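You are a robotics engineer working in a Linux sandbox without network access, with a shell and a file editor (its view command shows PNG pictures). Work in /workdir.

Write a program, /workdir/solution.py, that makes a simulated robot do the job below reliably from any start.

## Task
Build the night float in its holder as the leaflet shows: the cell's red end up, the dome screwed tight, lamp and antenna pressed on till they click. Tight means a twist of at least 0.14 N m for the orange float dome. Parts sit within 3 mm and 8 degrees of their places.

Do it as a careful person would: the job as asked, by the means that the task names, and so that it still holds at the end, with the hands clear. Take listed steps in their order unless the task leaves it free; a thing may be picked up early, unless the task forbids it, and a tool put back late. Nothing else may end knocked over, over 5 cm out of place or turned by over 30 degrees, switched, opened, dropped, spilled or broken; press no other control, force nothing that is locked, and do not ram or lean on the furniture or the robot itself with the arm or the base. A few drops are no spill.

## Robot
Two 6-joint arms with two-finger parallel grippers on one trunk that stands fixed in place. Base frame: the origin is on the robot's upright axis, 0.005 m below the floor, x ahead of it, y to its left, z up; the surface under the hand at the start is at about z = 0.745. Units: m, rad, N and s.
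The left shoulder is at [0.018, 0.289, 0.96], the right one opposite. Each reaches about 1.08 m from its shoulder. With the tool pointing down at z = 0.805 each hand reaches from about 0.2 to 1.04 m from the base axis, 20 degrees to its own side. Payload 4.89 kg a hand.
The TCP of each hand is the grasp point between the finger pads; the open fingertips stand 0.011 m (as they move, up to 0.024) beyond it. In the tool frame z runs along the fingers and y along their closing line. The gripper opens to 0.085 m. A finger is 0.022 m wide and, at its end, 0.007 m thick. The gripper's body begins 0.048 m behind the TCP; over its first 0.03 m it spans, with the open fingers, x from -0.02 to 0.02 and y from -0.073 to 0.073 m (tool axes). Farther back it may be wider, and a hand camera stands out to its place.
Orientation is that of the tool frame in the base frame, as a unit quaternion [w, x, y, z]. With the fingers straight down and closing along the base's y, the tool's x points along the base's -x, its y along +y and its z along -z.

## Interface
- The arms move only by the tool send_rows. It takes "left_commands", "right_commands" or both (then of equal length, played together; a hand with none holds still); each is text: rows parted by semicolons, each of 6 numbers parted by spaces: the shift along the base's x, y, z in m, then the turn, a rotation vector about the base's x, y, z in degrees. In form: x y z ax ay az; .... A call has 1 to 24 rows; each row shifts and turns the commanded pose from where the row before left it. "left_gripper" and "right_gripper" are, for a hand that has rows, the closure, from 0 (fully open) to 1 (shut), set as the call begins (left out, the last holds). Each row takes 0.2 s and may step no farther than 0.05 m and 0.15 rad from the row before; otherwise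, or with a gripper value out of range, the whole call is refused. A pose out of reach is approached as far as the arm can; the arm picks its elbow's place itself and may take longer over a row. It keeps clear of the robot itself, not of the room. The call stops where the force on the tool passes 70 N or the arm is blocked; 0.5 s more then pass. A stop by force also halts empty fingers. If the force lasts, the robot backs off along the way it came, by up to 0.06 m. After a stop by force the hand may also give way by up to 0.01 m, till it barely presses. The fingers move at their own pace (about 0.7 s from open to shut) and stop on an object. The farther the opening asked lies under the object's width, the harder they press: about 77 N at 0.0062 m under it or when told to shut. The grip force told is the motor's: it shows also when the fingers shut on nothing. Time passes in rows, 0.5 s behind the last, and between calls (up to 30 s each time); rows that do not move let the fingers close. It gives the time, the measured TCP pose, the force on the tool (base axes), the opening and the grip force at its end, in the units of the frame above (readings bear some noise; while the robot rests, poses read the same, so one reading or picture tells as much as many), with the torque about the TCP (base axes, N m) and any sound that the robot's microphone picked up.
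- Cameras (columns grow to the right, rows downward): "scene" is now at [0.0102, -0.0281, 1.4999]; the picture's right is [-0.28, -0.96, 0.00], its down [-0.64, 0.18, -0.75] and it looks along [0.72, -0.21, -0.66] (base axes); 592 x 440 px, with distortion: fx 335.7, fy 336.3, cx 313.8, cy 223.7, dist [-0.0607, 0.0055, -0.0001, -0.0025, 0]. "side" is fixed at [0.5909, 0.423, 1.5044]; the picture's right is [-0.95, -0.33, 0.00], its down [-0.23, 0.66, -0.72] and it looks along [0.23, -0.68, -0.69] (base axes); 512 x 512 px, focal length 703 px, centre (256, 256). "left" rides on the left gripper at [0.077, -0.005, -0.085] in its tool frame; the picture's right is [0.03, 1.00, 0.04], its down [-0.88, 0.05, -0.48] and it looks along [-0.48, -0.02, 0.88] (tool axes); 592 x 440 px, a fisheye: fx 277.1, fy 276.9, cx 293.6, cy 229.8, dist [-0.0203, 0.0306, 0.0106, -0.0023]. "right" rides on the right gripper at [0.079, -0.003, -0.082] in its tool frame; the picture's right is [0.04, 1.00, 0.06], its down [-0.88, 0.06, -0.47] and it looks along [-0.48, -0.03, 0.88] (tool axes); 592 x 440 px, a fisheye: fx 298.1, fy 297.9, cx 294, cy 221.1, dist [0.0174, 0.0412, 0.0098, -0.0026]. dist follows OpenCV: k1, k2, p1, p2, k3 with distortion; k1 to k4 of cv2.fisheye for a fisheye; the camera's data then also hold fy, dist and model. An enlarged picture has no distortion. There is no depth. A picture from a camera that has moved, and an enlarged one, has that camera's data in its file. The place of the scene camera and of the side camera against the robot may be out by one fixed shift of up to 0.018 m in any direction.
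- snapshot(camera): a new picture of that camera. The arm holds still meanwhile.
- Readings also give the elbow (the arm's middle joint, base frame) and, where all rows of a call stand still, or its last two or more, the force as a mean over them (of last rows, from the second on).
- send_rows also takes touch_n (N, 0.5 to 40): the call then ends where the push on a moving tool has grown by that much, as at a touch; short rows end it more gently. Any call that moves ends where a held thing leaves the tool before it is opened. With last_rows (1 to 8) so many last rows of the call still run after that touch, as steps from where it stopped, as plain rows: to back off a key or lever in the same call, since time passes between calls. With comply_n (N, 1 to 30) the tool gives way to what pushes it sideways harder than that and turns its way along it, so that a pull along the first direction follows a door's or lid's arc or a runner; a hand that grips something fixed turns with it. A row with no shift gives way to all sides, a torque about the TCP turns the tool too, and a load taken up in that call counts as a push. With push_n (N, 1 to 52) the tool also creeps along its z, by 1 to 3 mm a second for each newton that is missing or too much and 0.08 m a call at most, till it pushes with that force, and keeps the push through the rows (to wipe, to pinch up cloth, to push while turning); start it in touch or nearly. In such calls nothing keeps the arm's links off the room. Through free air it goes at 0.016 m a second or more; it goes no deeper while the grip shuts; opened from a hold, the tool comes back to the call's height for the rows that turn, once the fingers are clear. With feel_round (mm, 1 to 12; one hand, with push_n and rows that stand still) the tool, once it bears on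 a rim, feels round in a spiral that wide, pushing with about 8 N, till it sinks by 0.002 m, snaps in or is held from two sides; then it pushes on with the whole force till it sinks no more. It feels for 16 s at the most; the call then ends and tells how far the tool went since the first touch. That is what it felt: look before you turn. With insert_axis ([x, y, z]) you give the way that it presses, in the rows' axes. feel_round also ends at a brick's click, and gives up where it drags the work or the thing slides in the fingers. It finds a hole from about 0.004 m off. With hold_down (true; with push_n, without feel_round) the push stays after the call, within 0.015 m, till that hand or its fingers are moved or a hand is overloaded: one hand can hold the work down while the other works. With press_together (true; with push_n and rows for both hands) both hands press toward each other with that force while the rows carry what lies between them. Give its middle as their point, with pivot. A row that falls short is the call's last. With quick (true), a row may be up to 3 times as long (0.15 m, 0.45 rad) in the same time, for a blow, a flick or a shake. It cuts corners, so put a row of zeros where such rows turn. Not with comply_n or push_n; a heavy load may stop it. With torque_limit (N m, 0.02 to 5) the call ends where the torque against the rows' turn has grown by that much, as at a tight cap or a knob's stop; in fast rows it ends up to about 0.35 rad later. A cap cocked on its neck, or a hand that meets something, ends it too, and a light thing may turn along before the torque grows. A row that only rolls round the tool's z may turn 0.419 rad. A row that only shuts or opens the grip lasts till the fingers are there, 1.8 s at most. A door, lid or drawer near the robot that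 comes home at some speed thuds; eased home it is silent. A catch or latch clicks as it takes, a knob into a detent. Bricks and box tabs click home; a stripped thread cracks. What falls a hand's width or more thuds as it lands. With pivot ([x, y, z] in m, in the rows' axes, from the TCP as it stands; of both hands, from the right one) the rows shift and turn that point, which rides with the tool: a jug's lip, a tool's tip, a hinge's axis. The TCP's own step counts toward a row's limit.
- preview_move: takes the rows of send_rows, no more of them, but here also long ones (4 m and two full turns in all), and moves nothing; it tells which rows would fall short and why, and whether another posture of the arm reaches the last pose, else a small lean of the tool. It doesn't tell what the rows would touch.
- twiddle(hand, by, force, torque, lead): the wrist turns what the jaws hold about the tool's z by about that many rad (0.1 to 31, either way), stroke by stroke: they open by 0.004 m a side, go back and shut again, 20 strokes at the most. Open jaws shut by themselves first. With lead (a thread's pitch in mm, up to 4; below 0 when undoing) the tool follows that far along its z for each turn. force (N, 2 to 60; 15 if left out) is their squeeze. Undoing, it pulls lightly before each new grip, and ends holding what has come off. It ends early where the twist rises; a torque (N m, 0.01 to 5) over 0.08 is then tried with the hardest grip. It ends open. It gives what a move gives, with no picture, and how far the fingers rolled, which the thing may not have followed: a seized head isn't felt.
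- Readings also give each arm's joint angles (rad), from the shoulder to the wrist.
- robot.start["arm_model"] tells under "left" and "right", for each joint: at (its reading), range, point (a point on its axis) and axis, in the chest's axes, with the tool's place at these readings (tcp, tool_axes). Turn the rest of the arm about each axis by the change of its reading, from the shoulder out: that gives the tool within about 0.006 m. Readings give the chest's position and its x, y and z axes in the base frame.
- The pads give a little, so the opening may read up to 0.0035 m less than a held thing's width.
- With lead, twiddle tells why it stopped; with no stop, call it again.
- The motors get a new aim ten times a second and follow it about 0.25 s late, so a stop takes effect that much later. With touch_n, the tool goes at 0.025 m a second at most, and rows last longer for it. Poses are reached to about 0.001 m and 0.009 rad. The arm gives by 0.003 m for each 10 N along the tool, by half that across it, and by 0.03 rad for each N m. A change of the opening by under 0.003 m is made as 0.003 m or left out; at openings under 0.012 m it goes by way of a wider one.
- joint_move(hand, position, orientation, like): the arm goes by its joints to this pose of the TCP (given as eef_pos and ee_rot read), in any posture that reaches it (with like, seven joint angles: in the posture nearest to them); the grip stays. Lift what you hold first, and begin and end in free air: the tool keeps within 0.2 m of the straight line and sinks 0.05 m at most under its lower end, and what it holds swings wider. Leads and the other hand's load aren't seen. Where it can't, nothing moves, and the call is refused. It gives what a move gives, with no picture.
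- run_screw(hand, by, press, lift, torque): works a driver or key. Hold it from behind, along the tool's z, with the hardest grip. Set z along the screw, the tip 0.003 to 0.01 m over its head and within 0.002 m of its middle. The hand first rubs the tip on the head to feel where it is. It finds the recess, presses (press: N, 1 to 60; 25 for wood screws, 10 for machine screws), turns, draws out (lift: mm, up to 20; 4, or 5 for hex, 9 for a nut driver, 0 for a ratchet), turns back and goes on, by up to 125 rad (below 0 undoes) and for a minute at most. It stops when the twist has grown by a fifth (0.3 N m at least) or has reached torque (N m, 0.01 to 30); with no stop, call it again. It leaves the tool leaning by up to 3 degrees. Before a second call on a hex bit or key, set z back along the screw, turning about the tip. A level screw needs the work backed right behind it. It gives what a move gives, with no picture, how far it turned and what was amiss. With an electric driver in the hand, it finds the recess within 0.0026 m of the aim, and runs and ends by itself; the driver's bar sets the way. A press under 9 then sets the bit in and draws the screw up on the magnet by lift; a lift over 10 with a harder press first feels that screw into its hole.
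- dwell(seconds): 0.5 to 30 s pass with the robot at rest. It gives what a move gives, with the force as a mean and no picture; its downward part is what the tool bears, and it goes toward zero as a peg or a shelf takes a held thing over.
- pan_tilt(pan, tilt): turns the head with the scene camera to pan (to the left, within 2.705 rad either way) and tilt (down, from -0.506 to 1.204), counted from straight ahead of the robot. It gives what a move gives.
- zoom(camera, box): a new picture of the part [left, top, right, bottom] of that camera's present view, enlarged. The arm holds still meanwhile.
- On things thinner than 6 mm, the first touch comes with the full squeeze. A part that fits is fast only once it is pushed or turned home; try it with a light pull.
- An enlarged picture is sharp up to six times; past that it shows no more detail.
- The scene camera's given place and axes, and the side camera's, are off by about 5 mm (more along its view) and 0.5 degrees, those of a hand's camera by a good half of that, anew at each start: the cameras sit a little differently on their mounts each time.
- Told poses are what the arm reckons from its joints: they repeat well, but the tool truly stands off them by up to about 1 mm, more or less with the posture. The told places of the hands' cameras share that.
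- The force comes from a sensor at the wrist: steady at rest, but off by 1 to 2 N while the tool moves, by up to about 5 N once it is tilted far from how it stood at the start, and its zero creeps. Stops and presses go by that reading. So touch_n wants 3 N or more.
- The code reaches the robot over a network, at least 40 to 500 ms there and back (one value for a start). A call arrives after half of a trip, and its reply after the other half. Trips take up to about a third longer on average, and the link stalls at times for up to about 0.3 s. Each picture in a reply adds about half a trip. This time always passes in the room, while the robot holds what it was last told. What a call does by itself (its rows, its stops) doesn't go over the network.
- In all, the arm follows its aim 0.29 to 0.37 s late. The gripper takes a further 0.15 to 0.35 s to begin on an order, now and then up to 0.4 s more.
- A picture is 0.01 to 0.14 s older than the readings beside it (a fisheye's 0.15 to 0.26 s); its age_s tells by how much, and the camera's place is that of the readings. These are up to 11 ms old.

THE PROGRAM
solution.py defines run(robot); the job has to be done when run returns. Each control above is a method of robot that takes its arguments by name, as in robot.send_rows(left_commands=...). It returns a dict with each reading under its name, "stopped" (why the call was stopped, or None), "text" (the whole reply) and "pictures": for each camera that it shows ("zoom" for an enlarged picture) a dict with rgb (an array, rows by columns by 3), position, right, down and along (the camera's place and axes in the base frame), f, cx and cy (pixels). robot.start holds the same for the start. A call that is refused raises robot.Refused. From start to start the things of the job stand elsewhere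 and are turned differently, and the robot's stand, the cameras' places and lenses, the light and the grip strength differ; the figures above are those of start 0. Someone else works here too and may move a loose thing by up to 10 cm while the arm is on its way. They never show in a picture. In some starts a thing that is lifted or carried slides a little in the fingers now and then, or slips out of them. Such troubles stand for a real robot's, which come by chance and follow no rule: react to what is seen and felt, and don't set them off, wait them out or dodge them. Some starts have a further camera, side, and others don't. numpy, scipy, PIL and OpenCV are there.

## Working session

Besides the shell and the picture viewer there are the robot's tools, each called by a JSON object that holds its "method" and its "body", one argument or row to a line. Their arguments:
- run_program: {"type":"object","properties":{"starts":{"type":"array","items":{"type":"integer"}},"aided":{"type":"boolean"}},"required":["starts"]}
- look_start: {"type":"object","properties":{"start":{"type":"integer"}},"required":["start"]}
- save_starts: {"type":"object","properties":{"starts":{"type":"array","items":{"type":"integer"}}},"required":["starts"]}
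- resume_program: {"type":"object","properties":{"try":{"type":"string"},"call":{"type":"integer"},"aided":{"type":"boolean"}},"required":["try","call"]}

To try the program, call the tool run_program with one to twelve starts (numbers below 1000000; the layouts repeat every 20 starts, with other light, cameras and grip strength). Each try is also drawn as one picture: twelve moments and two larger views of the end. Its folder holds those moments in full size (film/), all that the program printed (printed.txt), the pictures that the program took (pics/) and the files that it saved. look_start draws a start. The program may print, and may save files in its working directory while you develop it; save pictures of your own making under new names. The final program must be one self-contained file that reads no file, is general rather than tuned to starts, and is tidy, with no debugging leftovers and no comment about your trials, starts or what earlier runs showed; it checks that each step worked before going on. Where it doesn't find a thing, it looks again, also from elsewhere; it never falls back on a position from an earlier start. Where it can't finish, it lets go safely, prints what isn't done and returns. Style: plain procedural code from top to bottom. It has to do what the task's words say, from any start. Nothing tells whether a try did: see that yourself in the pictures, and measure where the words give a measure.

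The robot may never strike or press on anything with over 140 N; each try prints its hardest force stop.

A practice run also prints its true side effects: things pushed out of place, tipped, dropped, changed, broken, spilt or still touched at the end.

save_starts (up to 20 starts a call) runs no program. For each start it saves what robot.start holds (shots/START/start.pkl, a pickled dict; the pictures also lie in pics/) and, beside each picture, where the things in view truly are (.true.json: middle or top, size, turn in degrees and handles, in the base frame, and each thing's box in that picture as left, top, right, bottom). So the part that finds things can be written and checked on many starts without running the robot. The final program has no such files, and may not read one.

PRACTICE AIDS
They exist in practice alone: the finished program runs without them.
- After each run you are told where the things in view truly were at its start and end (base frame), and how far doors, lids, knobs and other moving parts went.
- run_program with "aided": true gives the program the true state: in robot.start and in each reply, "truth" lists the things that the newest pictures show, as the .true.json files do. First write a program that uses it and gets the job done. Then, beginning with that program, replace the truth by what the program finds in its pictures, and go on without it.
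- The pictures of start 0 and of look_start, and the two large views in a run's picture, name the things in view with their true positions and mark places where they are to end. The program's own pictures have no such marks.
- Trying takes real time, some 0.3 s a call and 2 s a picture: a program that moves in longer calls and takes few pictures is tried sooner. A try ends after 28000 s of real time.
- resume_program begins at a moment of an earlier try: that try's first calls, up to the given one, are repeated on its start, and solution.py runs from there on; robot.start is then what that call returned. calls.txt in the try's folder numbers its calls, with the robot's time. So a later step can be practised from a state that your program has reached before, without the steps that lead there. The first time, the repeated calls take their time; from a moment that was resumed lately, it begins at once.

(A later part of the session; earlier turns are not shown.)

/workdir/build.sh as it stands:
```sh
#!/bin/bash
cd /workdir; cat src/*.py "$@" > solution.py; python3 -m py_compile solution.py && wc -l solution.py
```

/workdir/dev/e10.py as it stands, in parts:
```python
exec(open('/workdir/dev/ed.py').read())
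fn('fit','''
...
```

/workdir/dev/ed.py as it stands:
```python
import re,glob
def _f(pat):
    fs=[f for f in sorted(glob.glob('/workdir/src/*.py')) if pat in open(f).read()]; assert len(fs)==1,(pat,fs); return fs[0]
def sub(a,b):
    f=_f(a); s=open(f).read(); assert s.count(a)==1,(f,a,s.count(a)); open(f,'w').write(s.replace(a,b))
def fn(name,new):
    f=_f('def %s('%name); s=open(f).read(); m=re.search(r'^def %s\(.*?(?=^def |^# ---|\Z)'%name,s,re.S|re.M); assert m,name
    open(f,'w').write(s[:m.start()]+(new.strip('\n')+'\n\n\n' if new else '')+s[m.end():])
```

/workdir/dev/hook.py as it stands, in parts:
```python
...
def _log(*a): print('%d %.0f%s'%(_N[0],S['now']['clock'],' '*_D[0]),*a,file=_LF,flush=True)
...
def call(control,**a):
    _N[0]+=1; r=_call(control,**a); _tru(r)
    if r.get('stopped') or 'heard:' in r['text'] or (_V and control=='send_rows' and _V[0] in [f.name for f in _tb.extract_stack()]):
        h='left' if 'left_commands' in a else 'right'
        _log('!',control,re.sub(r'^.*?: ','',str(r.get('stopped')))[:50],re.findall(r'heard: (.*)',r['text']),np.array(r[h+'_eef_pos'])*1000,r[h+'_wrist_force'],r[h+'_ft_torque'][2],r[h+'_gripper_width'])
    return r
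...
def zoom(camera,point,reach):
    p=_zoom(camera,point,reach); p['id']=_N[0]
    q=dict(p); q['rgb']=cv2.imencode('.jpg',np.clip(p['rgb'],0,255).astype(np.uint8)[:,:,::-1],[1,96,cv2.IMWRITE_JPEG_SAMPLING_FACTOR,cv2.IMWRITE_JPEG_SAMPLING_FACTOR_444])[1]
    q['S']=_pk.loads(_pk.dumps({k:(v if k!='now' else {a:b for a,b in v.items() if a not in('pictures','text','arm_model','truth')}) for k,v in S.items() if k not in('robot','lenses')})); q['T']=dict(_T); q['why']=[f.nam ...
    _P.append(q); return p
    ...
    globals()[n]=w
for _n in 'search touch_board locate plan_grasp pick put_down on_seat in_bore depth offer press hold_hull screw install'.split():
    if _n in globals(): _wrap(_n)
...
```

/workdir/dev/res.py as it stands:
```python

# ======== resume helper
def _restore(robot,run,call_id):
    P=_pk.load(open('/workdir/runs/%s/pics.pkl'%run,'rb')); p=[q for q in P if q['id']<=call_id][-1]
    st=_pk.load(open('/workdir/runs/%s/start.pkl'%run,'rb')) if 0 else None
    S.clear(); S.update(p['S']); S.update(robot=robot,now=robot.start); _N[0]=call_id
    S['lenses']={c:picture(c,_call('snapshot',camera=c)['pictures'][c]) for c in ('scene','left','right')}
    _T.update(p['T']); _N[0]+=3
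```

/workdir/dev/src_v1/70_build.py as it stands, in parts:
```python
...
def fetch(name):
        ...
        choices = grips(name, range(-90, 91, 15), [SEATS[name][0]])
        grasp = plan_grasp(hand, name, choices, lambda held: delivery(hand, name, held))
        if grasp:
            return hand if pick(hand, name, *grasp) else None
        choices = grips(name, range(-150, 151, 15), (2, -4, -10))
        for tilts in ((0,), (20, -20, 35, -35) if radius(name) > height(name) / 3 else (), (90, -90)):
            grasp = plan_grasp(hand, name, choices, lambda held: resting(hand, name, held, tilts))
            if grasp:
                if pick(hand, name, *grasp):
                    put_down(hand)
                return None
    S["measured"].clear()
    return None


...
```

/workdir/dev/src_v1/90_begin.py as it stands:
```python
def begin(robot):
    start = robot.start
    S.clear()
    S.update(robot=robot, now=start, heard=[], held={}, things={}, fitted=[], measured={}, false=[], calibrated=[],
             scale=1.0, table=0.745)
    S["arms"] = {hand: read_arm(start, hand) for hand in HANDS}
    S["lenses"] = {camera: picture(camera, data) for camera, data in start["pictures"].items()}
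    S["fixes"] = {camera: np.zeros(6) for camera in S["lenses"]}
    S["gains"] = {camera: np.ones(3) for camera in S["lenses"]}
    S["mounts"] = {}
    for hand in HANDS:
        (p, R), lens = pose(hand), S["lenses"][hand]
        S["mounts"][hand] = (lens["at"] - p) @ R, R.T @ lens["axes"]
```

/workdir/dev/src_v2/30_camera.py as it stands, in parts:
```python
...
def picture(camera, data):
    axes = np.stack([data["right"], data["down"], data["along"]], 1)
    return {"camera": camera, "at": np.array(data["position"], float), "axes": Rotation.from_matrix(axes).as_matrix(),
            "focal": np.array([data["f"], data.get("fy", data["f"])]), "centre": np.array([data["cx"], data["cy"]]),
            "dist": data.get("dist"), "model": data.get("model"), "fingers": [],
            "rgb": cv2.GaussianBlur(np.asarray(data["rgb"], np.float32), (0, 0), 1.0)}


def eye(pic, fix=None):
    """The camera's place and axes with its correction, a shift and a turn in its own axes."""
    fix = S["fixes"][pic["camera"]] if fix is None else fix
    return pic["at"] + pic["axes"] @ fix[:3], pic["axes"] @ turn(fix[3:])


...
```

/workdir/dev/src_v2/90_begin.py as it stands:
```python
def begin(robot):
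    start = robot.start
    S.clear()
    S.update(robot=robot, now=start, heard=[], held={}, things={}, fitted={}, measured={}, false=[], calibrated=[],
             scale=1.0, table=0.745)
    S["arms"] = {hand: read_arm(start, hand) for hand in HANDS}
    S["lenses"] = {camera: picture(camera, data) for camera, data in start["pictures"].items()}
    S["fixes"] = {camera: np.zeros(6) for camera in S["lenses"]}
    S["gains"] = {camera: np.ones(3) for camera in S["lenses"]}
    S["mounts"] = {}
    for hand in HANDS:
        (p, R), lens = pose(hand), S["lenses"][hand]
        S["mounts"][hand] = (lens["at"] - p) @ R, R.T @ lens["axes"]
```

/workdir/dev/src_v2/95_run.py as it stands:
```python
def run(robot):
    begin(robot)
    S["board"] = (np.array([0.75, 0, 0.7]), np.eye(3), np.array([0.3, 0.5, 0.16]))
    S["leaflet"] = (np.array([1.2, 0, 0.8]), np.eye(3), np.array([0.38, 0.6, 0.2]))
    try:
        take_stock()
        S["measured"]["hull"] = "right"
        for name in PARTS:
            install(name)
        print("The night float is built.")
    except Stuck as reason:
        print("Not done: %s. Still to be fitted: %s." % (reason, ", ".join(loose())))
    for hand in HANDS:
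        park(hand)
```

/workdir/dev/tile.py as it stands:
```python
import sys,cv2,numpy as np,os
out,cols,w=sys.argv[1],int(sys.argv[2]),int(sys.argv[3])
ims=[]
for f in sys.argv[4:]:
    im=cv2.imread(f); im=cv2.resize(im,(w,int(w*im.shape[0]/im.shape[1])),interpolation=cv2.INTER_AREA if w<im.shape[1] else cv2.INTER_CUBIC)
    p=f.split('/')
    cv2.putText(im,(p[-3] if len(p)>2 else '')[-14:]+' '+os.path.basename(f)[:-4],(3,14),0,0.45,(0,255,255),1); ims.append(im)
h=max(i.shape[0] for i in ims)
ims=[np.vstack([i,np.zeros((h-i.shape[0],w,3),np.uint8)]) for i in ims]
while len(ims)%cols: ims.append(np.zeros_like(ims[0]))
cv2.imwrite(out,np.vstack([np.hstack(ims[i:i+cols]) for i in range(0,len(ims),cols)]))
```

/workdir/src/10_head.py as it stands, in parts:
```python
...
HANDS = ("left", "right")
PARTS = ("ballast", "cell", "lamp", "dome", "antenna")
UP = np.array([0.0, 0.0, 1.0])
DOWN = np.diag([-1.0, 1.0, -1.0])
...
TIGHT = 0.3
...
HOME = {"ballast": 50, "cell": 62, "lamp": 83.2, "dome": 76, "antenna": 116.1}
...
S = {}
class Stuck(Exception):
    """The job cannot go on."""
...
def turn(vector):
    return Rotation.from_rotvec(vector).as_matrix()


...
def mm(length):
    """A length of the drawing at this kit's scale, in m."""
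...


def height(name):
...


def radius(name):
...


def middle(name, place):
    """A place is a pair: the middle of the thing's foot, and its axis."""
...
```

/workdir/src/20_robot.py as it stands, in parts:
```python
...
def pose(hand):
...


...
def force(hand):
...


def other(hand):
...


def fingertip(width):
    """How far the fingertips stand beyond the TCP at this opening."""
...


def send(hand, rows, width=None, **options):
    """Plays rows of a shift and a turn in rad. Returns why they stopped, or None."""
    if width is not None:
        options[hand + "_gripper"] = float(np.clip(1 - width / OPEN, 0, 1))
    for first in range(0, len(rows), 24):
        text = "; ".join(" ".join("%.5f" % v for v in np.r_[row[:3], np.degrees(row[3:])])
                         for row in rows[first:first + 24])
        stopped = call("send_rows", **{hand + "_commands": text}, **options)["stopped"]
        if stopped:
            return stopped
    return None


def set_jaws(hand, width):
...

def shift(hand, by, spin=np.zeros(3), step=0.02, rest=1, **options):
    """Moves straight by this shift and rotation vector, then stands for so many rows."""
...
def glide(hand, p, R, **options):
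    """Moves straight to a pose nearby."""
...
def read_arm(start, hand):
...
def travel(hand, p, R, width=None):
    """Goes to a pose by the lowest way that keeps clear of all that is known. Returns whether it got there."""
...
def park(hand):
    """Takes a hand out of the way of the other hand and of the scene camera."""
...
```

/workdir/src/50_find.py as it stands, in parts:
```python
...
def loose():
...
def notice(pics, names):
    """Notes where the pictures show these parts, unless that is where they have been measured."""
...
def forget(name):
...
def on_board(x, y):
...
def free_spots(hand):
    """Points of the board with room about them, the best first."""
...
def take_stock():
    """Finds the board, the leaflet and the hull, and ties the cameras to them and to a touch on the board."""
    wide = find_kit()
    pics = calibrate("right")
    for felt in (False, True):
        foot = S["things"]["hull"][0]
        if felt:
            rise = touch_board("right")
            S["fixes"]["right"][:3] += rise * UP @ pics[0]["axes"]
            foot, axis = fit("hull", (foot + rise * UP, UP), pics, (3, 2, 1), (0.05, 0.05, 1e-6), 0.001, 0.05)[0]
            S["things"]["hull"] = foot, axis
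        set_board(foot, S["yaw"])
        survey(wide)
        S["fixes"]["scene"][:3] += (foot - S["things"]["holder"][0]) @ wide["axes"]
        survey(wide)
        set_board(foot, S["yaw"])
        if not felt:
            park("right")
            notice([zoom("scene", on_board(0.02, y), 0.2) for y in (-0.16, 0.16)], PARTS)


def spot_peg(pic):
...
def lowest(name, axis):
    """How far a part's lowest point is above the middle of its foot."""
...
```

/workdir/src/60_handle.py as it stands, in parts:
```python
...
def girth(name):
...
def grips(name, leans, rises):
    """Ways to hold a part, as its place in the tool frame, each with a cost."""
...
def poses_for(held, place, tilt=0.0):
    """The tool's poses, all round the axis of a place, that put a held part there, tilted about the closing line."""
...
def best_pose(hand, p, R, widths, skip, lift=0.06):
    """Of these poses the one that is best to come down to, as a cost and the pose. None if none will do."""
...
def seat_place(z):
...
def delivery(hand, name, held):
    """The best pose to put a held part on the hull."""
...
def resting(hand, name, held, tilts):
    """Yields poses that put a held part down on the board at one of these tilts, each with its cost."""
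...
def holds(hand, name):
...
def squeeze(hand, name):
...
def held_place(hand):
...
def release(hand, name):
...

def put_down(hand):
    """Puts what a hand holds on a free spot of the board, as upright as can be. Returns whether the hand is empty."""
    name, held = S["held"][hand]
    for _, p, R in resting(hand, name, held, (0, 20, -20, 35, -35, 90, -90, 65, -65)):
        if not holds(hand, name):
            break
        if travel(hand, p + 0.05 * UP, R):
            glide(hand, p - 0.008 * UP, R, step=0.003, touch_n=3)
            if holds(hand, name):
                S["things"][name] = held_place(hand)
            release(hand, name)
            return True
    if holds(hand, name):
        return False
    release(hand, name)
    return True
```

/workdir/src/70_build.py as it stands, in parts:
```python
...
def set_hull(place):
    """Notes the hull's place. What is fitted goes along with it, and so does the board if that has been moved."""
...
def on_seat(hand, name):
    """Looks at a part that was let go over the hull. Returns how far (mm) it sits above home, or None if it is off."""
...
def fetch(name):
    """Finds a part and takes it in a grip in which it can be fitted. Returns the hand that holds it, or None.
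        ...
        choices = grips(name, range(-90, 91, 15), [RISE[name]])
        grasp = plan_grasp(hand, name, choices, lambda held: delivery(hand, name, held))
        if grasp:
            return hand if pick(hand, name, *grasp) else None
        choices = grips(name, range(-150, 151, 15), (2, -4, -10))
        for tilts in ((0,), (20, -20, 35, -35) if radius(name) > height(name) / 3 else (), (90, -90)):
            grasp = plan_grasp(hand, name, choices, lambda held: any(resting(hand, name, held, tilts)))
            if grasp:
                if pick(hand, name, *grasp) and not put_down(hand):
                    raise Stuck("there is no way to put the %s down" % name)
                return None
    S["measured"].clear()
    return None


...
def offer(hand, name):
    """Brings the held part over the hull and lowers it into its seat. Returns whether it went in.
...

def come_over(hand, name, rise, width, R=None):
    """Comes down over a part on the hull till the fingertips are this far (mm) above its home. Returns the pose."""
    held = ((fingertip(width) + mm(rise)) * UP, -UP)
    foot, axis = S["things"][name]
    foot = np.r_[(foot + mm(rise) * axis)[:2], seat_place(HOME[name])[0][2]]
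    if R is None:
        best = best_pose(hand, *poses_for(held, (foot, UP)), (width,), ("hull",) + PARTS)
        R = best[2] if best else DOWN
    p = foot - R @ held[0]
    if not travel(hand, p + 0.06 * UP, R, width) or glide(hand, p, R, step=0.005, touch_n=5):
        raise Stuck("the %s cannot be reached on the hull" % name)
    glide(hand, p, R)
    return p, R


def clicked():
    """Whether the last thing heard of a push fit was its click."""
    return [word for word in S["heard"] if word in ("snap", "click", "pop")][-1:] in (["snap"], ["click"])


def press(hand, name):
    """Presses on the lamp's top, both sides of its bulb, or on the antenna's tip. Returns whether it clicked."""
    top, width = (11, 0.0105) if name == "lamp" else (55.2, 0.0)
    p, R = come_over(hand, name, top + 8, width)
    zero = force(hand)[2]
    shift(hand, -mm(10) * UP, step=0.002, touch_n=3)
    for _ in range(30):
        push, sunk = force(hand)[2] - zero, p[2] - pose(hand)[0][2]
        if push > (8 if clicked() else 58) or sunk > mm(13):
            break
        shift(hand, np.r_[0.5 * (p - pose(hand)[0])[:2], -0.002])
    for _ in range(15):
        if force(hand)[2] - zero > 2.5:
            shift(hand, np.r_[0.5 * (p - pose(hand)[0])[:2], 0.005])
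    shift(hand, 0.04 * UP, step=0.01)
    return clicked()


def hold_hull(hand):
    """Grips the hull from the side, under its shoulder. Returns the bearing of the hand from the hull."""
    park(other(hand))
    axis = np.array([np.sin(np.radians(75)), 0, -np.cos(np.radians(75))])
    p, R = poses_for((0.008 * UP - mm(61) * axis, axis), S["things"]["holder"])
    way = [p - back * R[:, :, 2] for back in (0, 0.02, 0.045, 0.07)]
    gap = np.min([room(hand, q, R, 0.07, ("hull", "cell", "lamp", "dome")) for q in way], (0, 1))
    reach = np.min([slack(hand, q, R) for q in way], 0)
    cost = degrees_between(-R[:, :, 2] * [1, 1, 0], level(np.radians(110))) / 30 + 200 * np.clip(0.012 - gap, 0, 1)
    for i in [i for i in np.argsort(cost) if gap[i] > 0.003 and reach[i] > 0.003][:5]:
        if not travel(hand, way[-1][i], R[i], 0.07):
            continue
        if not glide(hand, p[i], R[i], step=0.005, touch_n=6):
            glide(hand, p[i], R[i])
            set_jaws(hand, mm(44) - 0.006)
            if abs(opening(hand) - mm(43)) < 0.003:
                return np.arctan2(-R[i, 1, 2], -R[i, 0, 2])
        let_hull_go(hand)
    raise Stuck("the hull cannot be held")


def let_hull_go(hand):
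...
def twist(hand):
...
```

```bash
cd /workdir; cat > dev/e11.py <<'E'
exec(open('/workdir/dev/ed.py').read())
fn('come_over','''
def come_over(hand, name, rise, width, R=None):
    """Comes down over a part on the hull till the fingertips are this far (mm) above its home.

    Returns that pose, or None if something is in the way.
    """
    held = ((fingertip(width) + mm(rise)) * UP, -UP)
    foot, axis = S["things"][name]
    foot = np.r_[(foot + mm(rise) * axis)[:2], seat_place(HOME[name])[0][2]]
    if R is None:
        best = best_pose(hand, *poses_for(held, (foot, UP)), (width,), ("hull",) + PARTS)
        R = best[2] if best else DOWN
    p = foot - R @ held[0]
    if not travel(hand, p + 0.06 * UP, R, width):
        return None
    if glide(hand, p, R, step=0.005, touch_n=5):
        glide(hand, p + 0.06 * UP, R)
        return None
    glide(hand, p, R)
    return p, R
''')
sub('''    p, R = come_over(hand, name, top + 8, width)
    zero = force(hand)[2]
''','''    over = come_over(hand, name, top + 8, width)
    if not over:
        return clicked()
    p, zero = over[0], force(hand)[2]
''')
sub('''Returns the bearing of the hand from the hull."""''','''Returns the bearing of the hand from the hull, or None."""''')
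sub('''    raise Stuck("the hull cannot be held")
''','''    return None
''')
fn('screw','''
def tighten(hand, name, p, R):
    """Turns a part clockwise in strokes from this pose, at last in small steps. Returns whether it came tight."""
    zero, snug = twist(hand), False
    for _ in range(18):
        glide(hand, p, R)
        squeeze(hand, name)
        if not holds(hand, name):
            return False
        if not snug:
            snug = send(hand, [np.radians([0, 0, 0, 0, 0, -4])] * 22, push_n=4, torque_limit=0.08)
        elif send(hand, [np.radians([0, 0, 0, 0, 0, -1.5])] * 24, torque_limit=TIGHT):
            for _ in range(25):
                shift(hand, np.zeros(3), np.radians(-0.6) * UP)
                if twist(hand) - zero > TIGHT:
                    return True
        set_jaws(hand, girth(name) + 0.01)
        glide(hand, p, R)
    return False


def screw(hand, name):
    """Screws the dome down while the other hand holds the hull. Returns whether it came tight."""
    bearing = hold_hull(other(hand))
    if bearing is None:
        return False
    try:
        S["things"][name] = S["things"]["holder"][0] + mm(81) * UP, UP
        over = come_over(hand, name, 9, girth(name) + 0.01, turn((bearing + np.radians(44)) * UP) @ DOWN)
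        return bool(over) and tighten(hand, name, *over)
    finally:
        release(hand, name)
        park(hand)
        let_hull_go(other(hand))
''')
fn('install','''
def make_fast(hand, name):
    """Presses or screws home a part that was let go over the hull. Returns False if it is not on its seat."""
    fasten = {"lamp": press, "dome": screw, "antenna": press}.get(name)
    hand, fast = "right" if fasten else hand, not fasten
    for tries_left in (3, 2, 1, 0):
        above = on_seat(hand, name)
        if above is None:
            return False
        if fast and above < 0.045 * HOME[name]:
            S["fitted"][name] = HOME[name] + above
            set_hull(S["things"]["hull"])
            return True
        fast = tries_left and fasten(hand, name)
    raise Stuck("the %s does not go home" % name)


def install(name):
    """Fetches a part, puts it on the hull and makes it fast, beginning again wherever a check fails."""
    for _ in range(15):
        hand = fetch(name)
        if not hand:
            continue
        S["heard"].clear()
        if not offer(hand, name):
            S["measured"].clear()
            if holds(hand, name):
                put_down(hand)
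                continue
        release(hand, name)
        if make_fast(hand, name):
            return
    raise Stuck("the %s could not be brought to its seat" % name)
''')
fn('put_down','''
def put_down(hand):
    """Puts what a hand holds on a free spot of the board, as upright as can be; failing that, straight down."""
    name, held = S["held"][hand]
    for _, p, R in resting(hand, name, held, (0, 20, -20, 35, -35, 90, -90, 65, -65)):
        if not holds(hand, name) or travel(hand, p + 0.05 * UP, R):
            break
    if holds(hand, name):
        shift(hand, (S["table"] - pose(hand)[0][2]) * UP, step=0.003, touch_n=3)
    if holds(hand, name):
        S["things"][name] = held_place(hand)
    release(hand, name)
''')
sub('''                if pick(hand, name, *grasp) and not put_down(hand):
                    raise Stuck("there is no way to put the %s down" % name)
''','''                if pick(hand, name, *grasp):
                    put_down(hand)
''')
sub('''            notice([zoom("scene", on_board(0.02, y), 0.2) for y in (-0.16, 0.16)], PARTS)
''','''            notice([zoom("scene", on_board(0.02, y), 0.2) for y in (-0.16, 0.16)], PARTS)
    S["measured"]["hull"] = "right"
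''')
open('/workdir/src/90_begin.py','w').write('''# ---------------------------------------------------------------- the job

def begin(robot):
    """Reads the robot's build and cameras. Till the table has been seen, all the space low over it counts as taken."""
    start = robot.start
    S.clear()
    S.update(robot=robot, now=start, heard=[], held={}, things={}, fitted={}, measured={}, false=[], calibrated=[],
             scale=1.0, table=0.745)
    S["board"] = (np.array([0.75, 0, 0.7]), np.eye(3), np.array([0.3, 0.5, 0.16]))
    S["leaflet"] = (np.array([1.2, 0, 0.8]), np.eye(3), np.array([0.38, 0.6, 0.2]))
    S["arms"] = {hand: read_arm(start, hand) for hand in HANDS}
    S["lenses"] = {camera: picture(camera, data) for camera, data in start["pictures"].items()}
    S["fixes"] = {camera: np.zeros(6) for camera in S["lenses"]}
    S["gains"] = {camera: np.ones(3) for camera in S["lenses"]}
    S["mounts"] = {}
    for hand in HANDS:
        (p, R), lens = pose(hand), S["lenses"][hand]
        S["mounts"][hand] = (lens["at"] - p) @ R, R.T @ lens["axes"]


''')
open('/workdir/src/95_run.py','w').write('''def clear_hands():
    for hand in HANDS:
        if hand in S["held"]:
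            put_down(hand)
        park(hand)


def build():
    try:
        take_stock()
        for name in PARTS:
            install(name)
    finally:
        clear_hands()


def run(robot):
    begin(robot)
    try:
        build()
        print("The night float is built.")
    except Stuck as reason:
        print("Not done: %s. Still to be fitted: %s." % (reason, ", ".join(loose()) or "nothing"))
''')
E
python3 dev/e11.py; cat > dev/v_drop.py <<'E'
# ======== lets chosen parts fall once, as a test of the recovery
_pick=pick; _DR=[]; _RS=[]
def pick(hand,name,*a):
    ok=_pick(hand,name,*a)
    if not _RS: _RS.append(np.random.RandomState(int(abs(S['robot'].start['right_eef_pos'][1]*1e4+S['mounts']['right'][0][0]*1e6))+_SEED))
    if ok and name in _DROP and name not in _DR:
        _DR.append(name); rs=_RS[0]
        best=delivery(hand,name,S['held'][hand][1])
        if best:
            p,R=pose(hand); t=rs.uniform(0,0.6); q=p+t*(best[1]+0.03*UP-p); q[2]=p[2]+min(1,2*t)*(best[1][2]+0.03-p[2])
            travel(hand,q,R)
        if rs.rand()<_TILT: shift(hand,0.01*UP,rs.uniform(-0.6,0.6)*pose(hand)[1][:,1])
        set_jaws(hand,girth(name)+0.008); squeeze(hand,name); r=call('snapshot',camera='scene')
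        _log('DROPPED',name,_T[name]['centre'],_T[name]['tilt'])
    return ok
E
cat > dev/v_d1.py <<'E'
_DROP=('lamp','dome','antenna'); _SEED=0; _TILT=0.5
E
./build.sh dev/hook.py dev/v_drop.py dev/v_d1.py
```

```text
1514 solution.py
```

{"method": "run_program", "body": {
  "starts": [0,1,2,4,6,7,8,10],
  "aided": true
}}

```text
start 0: the program ran to its end; ended at 737 s after 351 calls; force stops 0; side effects: none; picture: runs/023_start0/film.png
truly, at the start (base frame, m): brass ballast middle [0.815, 0.02, 0.766], turned -100.0 degrees; blue cell middle [0.828, -0.145, 0.773], turned 79.0 degrees; green lamp insert middle [0.702, -0.41, 0.755], turned -46.0 degrees; orange float dome middle [0.827, -0.199, 0.785], turned 51.0 degrees; lime antenna middle [0.731, -0.327, 0.788], turned -153.0 degrees; black float hull middle [0.77, -0.141, 0.806], turned -95.0 degrees
truly, at the end (base frame, m): brass ballast middle [0.77, -0.14, 0.818], turned -126.0 degrees; blue cell middle [0.77, -0.14, 0.838], turned 78.0 degrees; green lamp insert middle [0.77, -0.141, 0.857], turned -59.0 degrees; orange float dome middle [0.77, -0.141, 0.865], turned 61.0 degrees; lime antenna middle [0.77, -0.141, 0.91], turned -148.0 degrees; line spool middle [0.463, -0.811, 0.754], turned -66.0 degrees; orange carton middle [0.603, -0.79, 0.758], turned 34.0 degrees
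The night float is built.

start 1: the program ran to its end; ended at 769 s after 354 calls; force stops 0; side effects: none; picture: runs/023_start1/film.png
truly, at the start (base frame, m): brass ballast middle [0.811, -0.103, 0.756], turned -54.0 degrees; blue cell middle [0.868, -0.073, 0.744], turned 35.0 degrees; green lamp insert middle [0.77, -0.353, 0.759], turned 27.0 degrees; orange float dome middle [0.721, -0.405, 0.76], turned 159.0 degrees; lime antenna middle [0.666, -0.34, 0.776], turned 30.0 degrees
truly, at the end (base frame, m): brass ballast middle [0.723, -0.153, 0.803], turned -89.0 degrees; blue cell middle [0.723, -0.154, 0.821], turned 63.0 degrees; green lamp insert middle [0.723, -0.154, 0.838], turned 31.0 degrees; orange float dome middle [0.723, -0.154, 0.845], turned 8.0 degrees; lime antenna middle [0.723, -0.154, 0.886], turned -20.0 degrees; line spool middle [0.504, -0.844, 0.746], turned -57.0 degrees
The night float is built.

start 2: the program ran to its end; ended at 822 s after 369 calls; force stops 0; side effects: none; picture: runs/023_start2/film.png
truly, at the start (base frame, m): brass ballast middle [0.806, 0.179, 0.753], turned 150.0 degrees; blue cell middle [0.78, 0.207, 0.759], turned -95.0 degrees; green lamp insert middle [0.752, -0.192, 0.756], turned -136.0 degrees; orange float dome middle [0.866, -0.107, 0.772], turned 22.0 degrees; lime antenna middle [0.717, -0.197, 0.775], turned 91.0 degrees; black float hull middle [0.749, 0.014, 0.792], turned -85.0 degrees
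truly, at the end (base frame, m): brass ballast middle [0.749, 0.013, 0.804], turned 142.0 degrees; blue cell middle [0.749, 0.013, 0.823], turned -108.0 degrees; green lamp insert middle [0.749, 0.014, 0.842], turned -127.0 degrees; orange float dome middle [0.749, 0.014, 0.85], turned 97.0 degrees; lime antenna middle [0.749, 0.014, 0.895], turned -57.0 degrees; line spool middle [0.559, -0.733, 0.741], turned -74.0 degrees; orange carton middle [0.701, -0.715, 0.742], turned 9.0 degrees; card box left front ear middle [0.545, -0.806, 0.733], turned to 0.0 degrees (shut 90.0, open 0.0); card box left side middle [0.624, -0.799, 0.733], turned to 0.0 degrees (shut 90.0, open 0.0)
truly, parts that move: card box left front ear turns from 90 (shut) to 0 (open) degrees: 0 at the start, 0 to 0 on the way, 0 at the end; card box left side turns from 90 (shut) to 0 (open) degrees: 0 at the start, 0 to 0 on the way, 0 at the end
The night float is built.

start 4: the program ran to its end; ended at 823 s after 378 calls; force stops 0; side effects: none; picture: runs/023_start4/film.png
truly, at the start (base frame, m): brass ballast middle [0.682, 0.226, 0.767], turned 111.0 degrees; blue cell middle [0.645, 0.084, 0.773], turned 5.0 degrees; green lamp insert middle [0.605, -0.139, 0.77], turned 91.0 degrees; orange float dome middle [0.675, -0.148, 0.784], turned 179.0 degrees; lime antenna middle [0.559, -0.107, 0.787], turned 174.0 degrees; black float hull middle [0.635, 0.034, 0.803], turned -106.0 degrees; night float leaflet middle [0.886, -0.079, 0.878], turned -101.0 degrees; night float kit board middle [0.635, 0.034, 0.765], turned -106.0 degrees
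truly, at the end (base frame, m): brass ballast middle [0.635, 0.033, 0.814], turned 98.0 degrees; blue cell middle [0.635, 0.034, 0.832], turned -1.0 degrees; green lamp insert middle [0.635, 0.033, 0.849], turned 101.0 degrees; orange float dome middle [0.635, 0.033, 0.857], turned -150.0 degrees; lime antenna middle [0.635, 0.033, 0.898], turned -170.0 degrees; line spool middle [0.372, -0.62, 0.757], turned -29.0 degrees; orange carton middle [0.442, -0.72, 0.758], turned -1.0 degrees; card box left back ear middle [0.451, -0.766, 0.749], turned to 0.0 degrees (shut 90.0, open 0.0); card box left side middle [0.373, -0.76, 0.749], turned to 0.0 degrees (shut 90.0, open 0.0); card box left lid wing middle [0.526, -0.782, 0.749], turned to 0.0 degrees (shut 90.0, open 0.0); card box left front ear middle [0.294, -0.754, 0.749], turned to 0.0 degrees (shut 90.0, open 0.0)
truly, parts that move: card box left back ear turns from 90 (shut) to 0 (open) degrees: 0 at the start, 0 to 0 on the way, 0 at the end; card box left side turns from 90 (shut) to 0 (open) degrees: 0 at the start, 0 to 0 on the way, 0 at the end; card box left lid wing turns from 90 (shut) to 0 (open) degrees: 0 at the start, 0 to 0 on the way, 0 at the end; card box left front ear turns from 90 (shut) to 0 (open) degrees: 0 at the start, 0 to 0 on the way, 0 at the end
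The night float is built.

start 6: the program ran to its end; ended at 889 s after 370 calls; force stops 0; side effects: none; picture: runs/023_start6/film.png
truly, at the start (base frame, m): brass ballast middle [0.765, 0.103, 0.764], turned 117.0 degrees; blue cell middle [0.848, -0.025, 0.771], turned 166.0 degrees; green lamp insert middle [0.807, -0.226, 0.768], turned -13.0 degrees; orange float dome middle [0.717, -0.098, 0.783], turned -128.0 degrees; lime antenna middle [0.716, -0.203, 0.787], turned 96.0 degrees; orange carton middle [0.673, -0.661, 0.753], turned -21.0 degrees; black float hull middle [0.73, 0.002, 0.805], turned -86.0 degrees; line spool middle [0.576, -0.681, 0.752], turned -88.0 degrees
truly, at the end (base frame, m): brass ballast middle [0.729, 0.001, 0.817], turned 119.0 degrees; blue cell middle [0.729, 0.001, 0.837], turned 163.0 degrees; green lamp insert middle [0.728, 0.002, 0.855], turned -2.0 degrees; orange float dome middle [0.728, 0.002, 0.864], turned 154.0 degrees; lime antenna middle [0.729, 0.002, 0.91], turned 97.0 degrees; line spool middle [0.576, -0.681, 0.752], turned -88.0 degrees; orange carton middle [0.673, -0.661, 0.753], turned -21.0 degrees; card box left front ear middle [0.522, -0.816, 0.744], turned to 0.0 degrees (shut 90.0, open 0.0); card box left side middle [0.601, -0.81, 0.744], turned to 0.0 degrees (shut 90.0, open 0.0)
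truly, parts that move: card box left front ear turns from 90 (shut) to 0 (open) degrees: 0 at the start, 0 to 0 on the way, 0 at the end; card box left side turns from 90 (shut) to 0 (open) degrees: 0 at the start, 0 to 0 on the way, 0 at the end
The night float is built.

start 7: the program ran to its end; ended at 706 s after 327 calls; force stops 0; side effects: none; picture: runs/023_start7/film.png
truly, at the start (base frame, m): brass ballast middle [0.793, 0.12, 0.752], turned 11.0 degrees; blue cell middle [0.752, 0.043, 0.759], turned -122.0 degrees; green lamp insert middle [0.799, -0.308, 0.755], turned -176.0 degrees; orange float dome middle [0.721, -0.188, 0.771], turned 12.0 degrees; lime antenna middle [0.719, -0.294, 0.774], turned -84.0 degrees; black float hull middle [0.75, -0.092, 0.791], turned -91.0 degrees; night float kit board middle [0.75, -0.092, 0.75], turned -91.0 degrees
truly, at the end (base frame, m): brass ballast middle [0.75, -0.091, 0.803], turned -3.0 degrees; blue cell middle [0.749, -0.092, 0.823], turned -154.0 degrees; green lamp insert middle [0.75, -0.092, 0.841], turned -170.0 degrees; orange float dome middle [0.75, -0.092, 0.849], turned -111.0 degrees; lime antenna middle [0.75, -0.092, 0.894], turned -57.0 degrees; line spool middle [0.488, -0.774, 0.74], turned -83.0 degrees; orange carton middle [0.625, -0.739, 0.741], turned 18.0 degrees
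The night float is built.

start 8: the program ran to its end; ended at 711 s after 339 calls; force stops 0; side effects: none; picture: runs/023_start8/film.png
truly, at the start (base frame, m): brass ballast middle [0.827, -0.068, 0.751], turned 135.0 degrees; blue cell middle [0.775, -0.037, 0.757], turned 108.0 degrees; green lamp insert middle [0.803, -0.219, 0.754], turned 82.0 degrees; orange float dome middle [0.794, -0.328, 0.76], turned -176.0 degrees; lime antenna middle [0.713, -0.241, 0.771], turned -37.0 degrees; black float hull middle [0.732, -0.084, 0.787], turned -91.0 degrees; night float kit board middle [0.732, -0.084, 0.749], turned -91.0 degrees
truly, at the end (base frame, m): brass ballast middle [0.733, -0.085, 0.798], turned 119.0 degrees; blue cell middle [0.733, -0.084, 0.816], turned 114.0 degrees; green lamp insert middle [0.732, -0.084, 0.833], turned 89.0 degrees; orange float dome middle [0.732, -0.084, 0.84], turned -104.0 degrees; lime antenna middle [0.732, -0.084, 0.881], turned -30.0 degrees; line spool middle [0.496, -0.773, 0.741], turned -29.0 degrees
truly, parts that move: card box left lid wing turns from 90 (shut) to 0 (open) degrees: 0 at the start, 0 to 0 on the way, 0 at the end; card box left back ear turns from 90 (shut) to 0 (open) degrees: 0 at the start, 0 to 0 on the way, 0 at the end; card box left side turns from 90 (shut) to 0 (open) degrees: 0 at the start, 0 to 0 on the way, 0 at the end; card box left front ear turns from 90 (shut) to 0 (open) degrees: 0 at the start, 0 to 0 on the way, 0 at the end; card box lid turns from 90 (shut) to 0 (open) degrees: -0 at the start, -0 to -0 on the way, -0 at the end; card box lid flap turns from 90 (shut) to 0 (open) degrees: 0 at the start, 0 to 0 on the way, 0 at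 the end; card box back wall turns from 90 (shut) to 0 (open) degrees: -0 at the start, -0 to -0 on the way, -0 at the end
The night float is built.

start 10: the program ran to its end; ended at 903 s after 375 calls; force stops 0; side effects: none; picture: runs/023_start10/film.png
truly, at the start (base frame, m): brass ballast middle [0.722, 0.047, 0.756], turned -31.0 degrees; blue cell middle [0.746, 0.168, 0.763], turned -56.0 degrees; green lamp insert middle [0.744, -0.168, 0.76], turned -98.0 degrees; orange float dome middle [0.698, -0.137, 0.775], turned 122.0 degrees; lime antenna middle [0.634, -0.165, 0.778], turned -107.0 degrees; black float hull middle [0.673, 0.007, 0.795], turned -95.0 degrees; night float kit board middle [0.673, 0.007, 0.755], turned -95.0 degrees
truly, at the end (base frame, m): brass ballast middle [0.673, 0.008, 0.807], turned -33.0 degrees; blue cell middle [0.673, 0.008, 0.826], turned -48.0 degrees; green lamp insert middle [0.799, -0.149, 0.744], turned 20.0 degrees; orange float dome middle [0.696, -0.137, 0.775], turned 122.0 degrees; lime antenna middle [0.634, -0.165, 0.778], turned -107.0 degrees; orange carton middle [0.551, -0.635, 0.749], turned -31.0 degrees; line spool middle [0.341, -0.65, 0.745], turned -92.0 degrees; card box left back ear middle [0.488, -0.779, 0.737], turned to 0.0 degrees (shut 90.0, open 0.0); card box left side middle [0.411, -0.772, 0.737], turned to 0.0 degrees (shut 90.0, open 0.0); card box left front ear middle [0.332, -0.765, 0.737], turned to 0.0 degrees (shut 90.0, open 0.0); card box left lid wing middle [0.564, -0.795, 0.737], turned to 0.0 degrees (shut 90.0, open 0.0)
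truly, parts that move: card box left back ear turns from 90 (shut) to 0 (open) degrees: 0 at the start, 0 to 0 on the way, 0 at the end; card box left side turns from 90 (shut) to 0 (open) degrees: 0 at the start, 0 to 0 on the way, 0 at the end; card box left front ear turns from 90 (shut) to 0 (open) degrees: 0 at the start, 0 to 0 on the way, 0 at the end; card box left lid wing turns from 90 (shut) to 0 (open) degrees: 0 at the start, 0 to 0 on the way, 0 at the end
Not done: the lamp could not be brought to its seat. Still to be fitted: lamp, dome, antenna.
```

```bash
cd /workdir; for d in runs/023_*; do echo $d $(grep DROPPED $d/log.txt | awk '{$1="";$2="";$3="";print}' | tr '\n' ';') $(tail -1 $d/log.txt | cut -d' ' -f4-); done; sed -n '/DROPPED/,$p' runs/023_start10/log.txt | cut -c1-170 | head -60
```

```text
runs/023_start0 lamp [0.736, -0.291, 0.77] 0; dome [0.81, -0.219, 0.776] 121; antenna [0.77, -0.319, 0.766] 93; scale 1.041 heights {'ballast': 0.2, 'cell': 0.9, 'lamp': 0.9, 'dome': 0.8, 'antenna': 1.0} hull tilt 0
runs/023_start1 lamp [0.746, -0.277, 0.759] 0; dome [0.645, -0.314, 0.765] 121; antenna [0.663, -0.232, 0.756] 93; scale 0.940 heights {'ballast': 0.4, 'cell': 1.1, 'lamp': 0.8, 'dome': 0.5, 'antenna': 1.1} hull tilt 0
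runs/023_start10 lamp [0.799, -0.149, 0.744] 144; scale 1.030 heights {'ballast': 0.3, 'cell': 0.3, 'lamp': -97.6, 'dome': -75.3, 'antenna': -115.4} hull tilt 0
runs/023_start2 lamp [0.747, -0.087, 0.756] 0; dome [0.803, -0.092, 0.772] 0; antenna [0.749, -0.178, 0.752] 93; scale 1.028 heights {'ballast': 0.4, 'cell': 0.4, 'lamp': 0.5, 'dome': 0.5, 'antenna': 1.3} hull tilt 0
runs/023_start4 lamp [0.606, -0.121, 0.77] 0; dome [0.654, -0.053, 0.784] 0; antenna [0.567, -0.092, 0.787] 0; scale 0.954 heights {'ballast': 0.2, 'cell': 0.6, 'lamp': 0.1, 'dome': 0.7, 'antenna': 0.6} hull tilt 0
runs/023_start6 lamp [0.769, -0.113, 0.768] 0; dome [0.719, -0.076, 0.783] 0; antenna [0.761, -0.216, 0.764] 93; scale 1.049 heights {'ballast': 0.1, 'cell': 0.7, 'lamp': -0.4, 'dome': 0.4, 'antenna': 1.2} hull tilt 0
runs/023_start7 lamp [0.778, -0.217, 0.755] 0; dome [0.729, -0.159, 0.771] 0; antenna [0.733, -0.201, 0.774] 0; scale 1.031 heights {'ballast': 0.3, 'cell': 1.2, 'lamp': 0.4, 'dome': 0.3, 'antenna': 1.0} hull tilt 0
runs/023_start8 lamp [0.794, -0.203, 0.754] 0; dome [0.759, -0.552, 0.746] 121; antenna [0.719, -0.18, 0.771] 0; scale 0.937 heights {'ballast': 0.4, 'cell': 1.2, 'lamp': 1.0, 'dome': 0.7, 'antenna': 1.5} hull tilt 0
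102 199  DROPPED lamp [0.799, -0.149, 0.744] 144
104 202  offer right lamp -> False 0.0s
110 211   fit inspect hull [0.85, 0.87] moved [-0.  -0.2  0. ] 0.0 deg mid [672.8   7.1 795.7] tilt 0.0 | err [-0.2  0.1  0.7] true tilt 0
110 211   recognise lamp [0.14, 0.13] mid [674.7   1.1 833.6] tilt 70.2 | err [-124.3  150.1   89.6] true tilt 144 1.6s
110 211  on_seat right lamp -> None 1.9s
113 218  search lamp -> True 0.1s
117 226   recognise lamp [0.93, 0.88] mid [ 798.8 -148.9  745. ] tilt 142.7 | err [-0.2  0.1  1. ] true tilt 144 1.7s
117 226  locate lamp right -> True 1.8s
117 226  plan_grasp right lamp -> None 0.0s
117 226  plan_grasp right lamp -> None 0.3s
117 226  plan_grasp right lamp -> None 0.3s
117 226  plan_grasp right lamp -> None 0.3s
122 242  fit inspect hull [0.77, 0.88] moved [0.1 1.1 0.1] 0.1 deg mid [672.8   8.3 795.7] tilt 0.1 | err [-0.2  1.3  0.7] true tilt 0
126 251   recognise lamp [0.8, 0.86] mid [ 799.2 -147.5  744.4] tilt 142.9 | err [0.2 1.5 0.4] true tilt 144 1.6s
126 251  locate lamp left -> True 1.8s
126 251  plan_grasp left lamp -> None 0.0s
126 251  plan_grasp left lamp -> None 0.3s
126 251  plan_grasp left lamp -> None 0.3s
126 251  plan_grasp left lamp -> None 0.3s
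132 269  fit inspect hull [0.9, 0.81] moved [-0.3 -0.   0. ] 0.1 deg mid [672.6   7.3 795.6] tilt 0.1 | err [-0.4  0.3  0.6] true tilt 0
136 277   recognise lamp [0.93, 0.88] mid [ 799.  -148.8  744.8] tilt 142.6 | err [-0.   0.2  0.8] true tilt 144 1.8s
136 277  locate lamp right -> True 1.9s
136 277  plan_grasp right lamp -> None 0.0s
136 277  plan_grasp right lamp -> None 0.4s
136 277  plan_grasp right lamp -> None 0.4s
136 277  plan_grasp right lamp -> None 0.4s
141 292  fit inspect hull [0.77, 0.88] moved [0.3 1.1 0. ] 0.1 deg mid [673.    8.3 795.6] tilt 0.1 | err [-0.   1.3  0.6] true tilt 0
145 301   recognise lamp [0.8, 0.87] mid [ 799.2 -147.3  744.5] tilt 143.1 | err [0.2 1.7 0.5] true tilt 144 1.8s
145 301  locate lamp left -> True 1.9s
145 301  plan_grasp left lamp -> None 0.0s
145 301  plan_grasp left lamp -> None 0.3s
145 301  plan_grasp left lamp -> None 0.3s
145 301  plan_grasp left lamp -> None 0.3s
151 318  fit inspect hull [0.9, 0.8] moved [-0.1 -0.3  0. ] 0.1 deg mid [672.8   7.  795.7] tilt 0.1 | err [-0.2  0.   0.7] true tilt 0
155 327   recognise lamp [0.94, 0.88] mid [ 799.  -149.   744.6] tilt 143.0 | err [ 0.  -0.   0.6] true tilt 144 1.7s
155 327  locate lamp right -> True 1.9s
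155 327  plan_grasp right lamp -> None 0.0s
155 327  plan_grasp right lamp -> None 0.3s
155 327  plan_grasp right lamp -> None 0.4s
155 327  plan_grasp right lamp -> None 0.4s
160 342  fit inspect hull [0.78, 0.88] moved [ 0.   0.9 -0. ] 0.0 deg mid [672.8   8.2 795.6] tilt 0.0 | err [-0.2  1.2  0.6] true tilt 0
164 351   recognise lamp [0.81, 0.9] mid [ 799.1 -147.4  744.7] tilt 143.0 | err [0.1 1.6 0.7] true tilt 144 1.7s
164 351  locate lamp left -> True 1.8s
164 351  plan_grasp left lamp -> None 0.0s
164 351  plan_grasp left lamp -> None 0.3s
164 351  plan_grasp left lamp -> None 0.3s
164 351  plan_grasp left lamp -> None 0.3s
170 368  fit inspect hull [0.91, 0.8] moved [-0.1  0.1  0. ] 0.1 deg mid [672.7   7.3 795.6] tilt 0.1 | err [-0.3  0.3  0.6] true tilt 0
174 377   recognise lamp [0.93, 0.89] mid [ 799.  -149.   744.5] tilt 142.8 | err [-0.  -0.   0.5] true tilt 144 1.7s
174 377  locate lamp right -> True 1.8s
174 377  plan_grasp right lamp -> None 0.0s
174 377  plan_grasp right lamp -> None 0.3s
174 377  plan_grasp right lamp -> None 0.3s
174 377  plan_grasp right lamp -> None 0.4s
179 391  fit inspect hull [0.77, 0.88] moved [-0.1  0.9  0. ] 0.1 deg mid [672.7   8.3 795.7] tilt 0.1 | err [-0.3  1.3  0.7] true tilt 0
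183 400   recognise lamp [0.81, 0.9] mid [ 799.  -147.3  744.6] tilt 142.7 | err [-0.   1.7  0.6] true tilt 144 1.7s
183 400  locate lamp left -> True 1.8s
183 400  plan_grasp left lamp -> None 0.0s
183 400  plan_grasp left lamp -> None 0.3s
183 400  plan_grasp left lamp -> None 0.3s
```

```bash
cd /workdir; cat > dev/e12.py <<'E'
exec(open('/workdir/dev/ed.py').read())
fn('put_down','''
def touch_down(hand):
    shift(hand, (S["table"] - pose(hand)[0][2]) * UP, step=0.003, touch_n=3)


def put_down(hand):
    """Puts what a hand holds on a free spot of the board, as upright as can be; failing that, straight down."""
    name, held = S["held"][hand]
    for _, p, R in resting(hand, name, held, (0, 20, -20, 35, -35, 90, -90, 65, -65)):
        if not holds(hand, name) or travel(hand, p + 0.05 * UP, R):
            break
    if holds(hand, name):
        touch_down(hand)
    if holds(hand, name):
        S["things"][name] = held_place(hand)
    release(hand, name)


def dislodge(hand, name):
    """Takes a part that has no room for a proper grip any way round and moves it to a free spot, if it can."""
    foot, axis = S["things"][name]
    under = np.r_[middle(name, (foot, axis))[:2], foot[2] + lowest(name, axis)]
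    widths = np.linspace(radius(name), np.hypot(2 * radius(name), height(name)) + 0.005, 5)
    options = (best_pose(hand, *poses_for(held, (under, UP)), widths, (name,))
               for _, held in grips(name, range(-45, 46, 15), [4]))
    _, p, R = next(filter(None, options), (None,) * 3)
    if p is None or not travel(hand, p + 0.06 * UP, R, widths[-1]):
        return False
    glide(hand, p, R, step=0.005, touch_n=5)
    set_jaws(hand, 0)
    shift(hand, 0.06 * UP, step=0.015)
    forget(name)
    for spot in free_spots(hand)[:8]:
        if travel(hand, p + spot - under + 0.05 * UP, R):
            break
    touch_down(hand)
    set_jaws(hand, widths[-1])
    shift(hand, 0.06 * UP)
    return True
''')
sub('''                    put_down(hand)
                return None
    S["measured"].clear()
''','''                    put_down(hand)
                return None
        if dislodge(hand, name):
            return None
    S["measured"].clear()
''')
E
python3 dev/e12.py; sed -i 's/pick put_down on_seat/pick put_down dislodge on_seat/' dev/hook.py; cat > dev/r3.py <<'E'
def run(robot):
    _restore(robot,'023_start10',117)
    install('lamp')
E
./build.sh dev/hook.py dev/res.py dev/r3.py; rm -f view/t.png; python3 dev/tile.py view/t.png 4 300 runs/023_start10/o011[57]_lamp.jpg runs/023_start10/o012[46]_lamp.jpg
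```

```text
1538 solution.py
```

{"method": "resume_program", "body": {
  "try": "023_start10",
  "call": 117,
  "aided": true
}}

```text
start 10: the program crashed; ended at 953 s after 282 calls; force stops 0; side effects: none; picture: runs/024_start10/film.png
truly, at the start (base frame, m): brass ballast middle [0.722, 0.047, 0.756], turned -31.0 degrees; blue cell middle [0.746, 0.168, 0.763], turned -56.0 degrees; green lamp insert middle [0.744, -0.168, 0.76], turned -98.0 degrees; orange float dome middle [0.698, -0.137, 0.775], turned 122.0 degrees; lime antenna middle [0.634, -0.165, 0.778], turned -107.0 degrees; black float hull middle [0.673, 0.007, 0.795], turned -95.0 degrees; night float kit board middle [0.673, 0.007, 0.755], turned -95.0 degrees
truly, at the end (base frame, m): brass ballast middle [0.673, 0.008, 0.807], turned -33.0 degrees; blue cell middle [0.673, 0.008, 0.826], turned -48.0 degrees; green lamp insert middle [0.799, -0.149, 0.744], turned 20.0 degrees; orange float dome middle [0.696, -0.137, 0.775], turned 122.0 degrees; lime antenna middle [0.634, -0.165, 0.778], turned -107.0 degrees; night float leaflet middle [0.931, -0.048, 0.869], turned -102.0 degrees; black float hull middle [0.673, 0.007, 0.795], turned -95.0 degrees; night float kit board middle [0.673, 0.007, 0.755], turned -95.0 degrees; orange carton middle [0.551, -0.635, 0.749], turned -31.0 degrees; line spool middle [0.341, -0.65, 0.745], turned -92.0 degrees; card box left back ear middle [0.488, -0.779, 0.737], turned to 0.0 degrees (shut 90.0, open 0.0); card box left side middle [0.411, -0.772, 0.737], turned to 0.0 degrees (shut 90.0, open 0.0); card box left front ear middle [0.332, -0.765, 0.737], turned to 0.0 degrees (shut 90.0, open 0.0);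 card box left lid wing middle [0.564, -0.795, 0.737], turned to 0.0 degrees (shut 90.0, open 0.0)
truly, parts that move: card box left back ear turns from 90 (shut) to 0 (open) degrees: 0 at the start, 0 to 0 on the way, 0 at the end; card box left side turns from 90 (shut) to 0 (open) degrees: 0 at the start, 0 to 0 on the way, 0 at the end; card box left front ear turns from 90 (shut) to 0 (open) degrees: 0 at the start, 0 to 0 on the way, 0 at the end; card box left lid wing turns from 90 (shut) to 0 (open) degrees: 0 at the start, 0 to 0 on the way, 0 at the end
Traceback (most recent call last):
  File "solution.py", line 1538, in run
    install('lamp')
    ~~~~~~~^^^^^^^^
  File "solution.py", line 1506, in w
    try: r=f(*a,**k)
           ~^^^^^^^^
  File "solution.py", line 1410, in install
    raise Stuck("the %s could not be brought to its seat" % name)
<run_path>.Stuck: the lamp could not be brought to its seat
```

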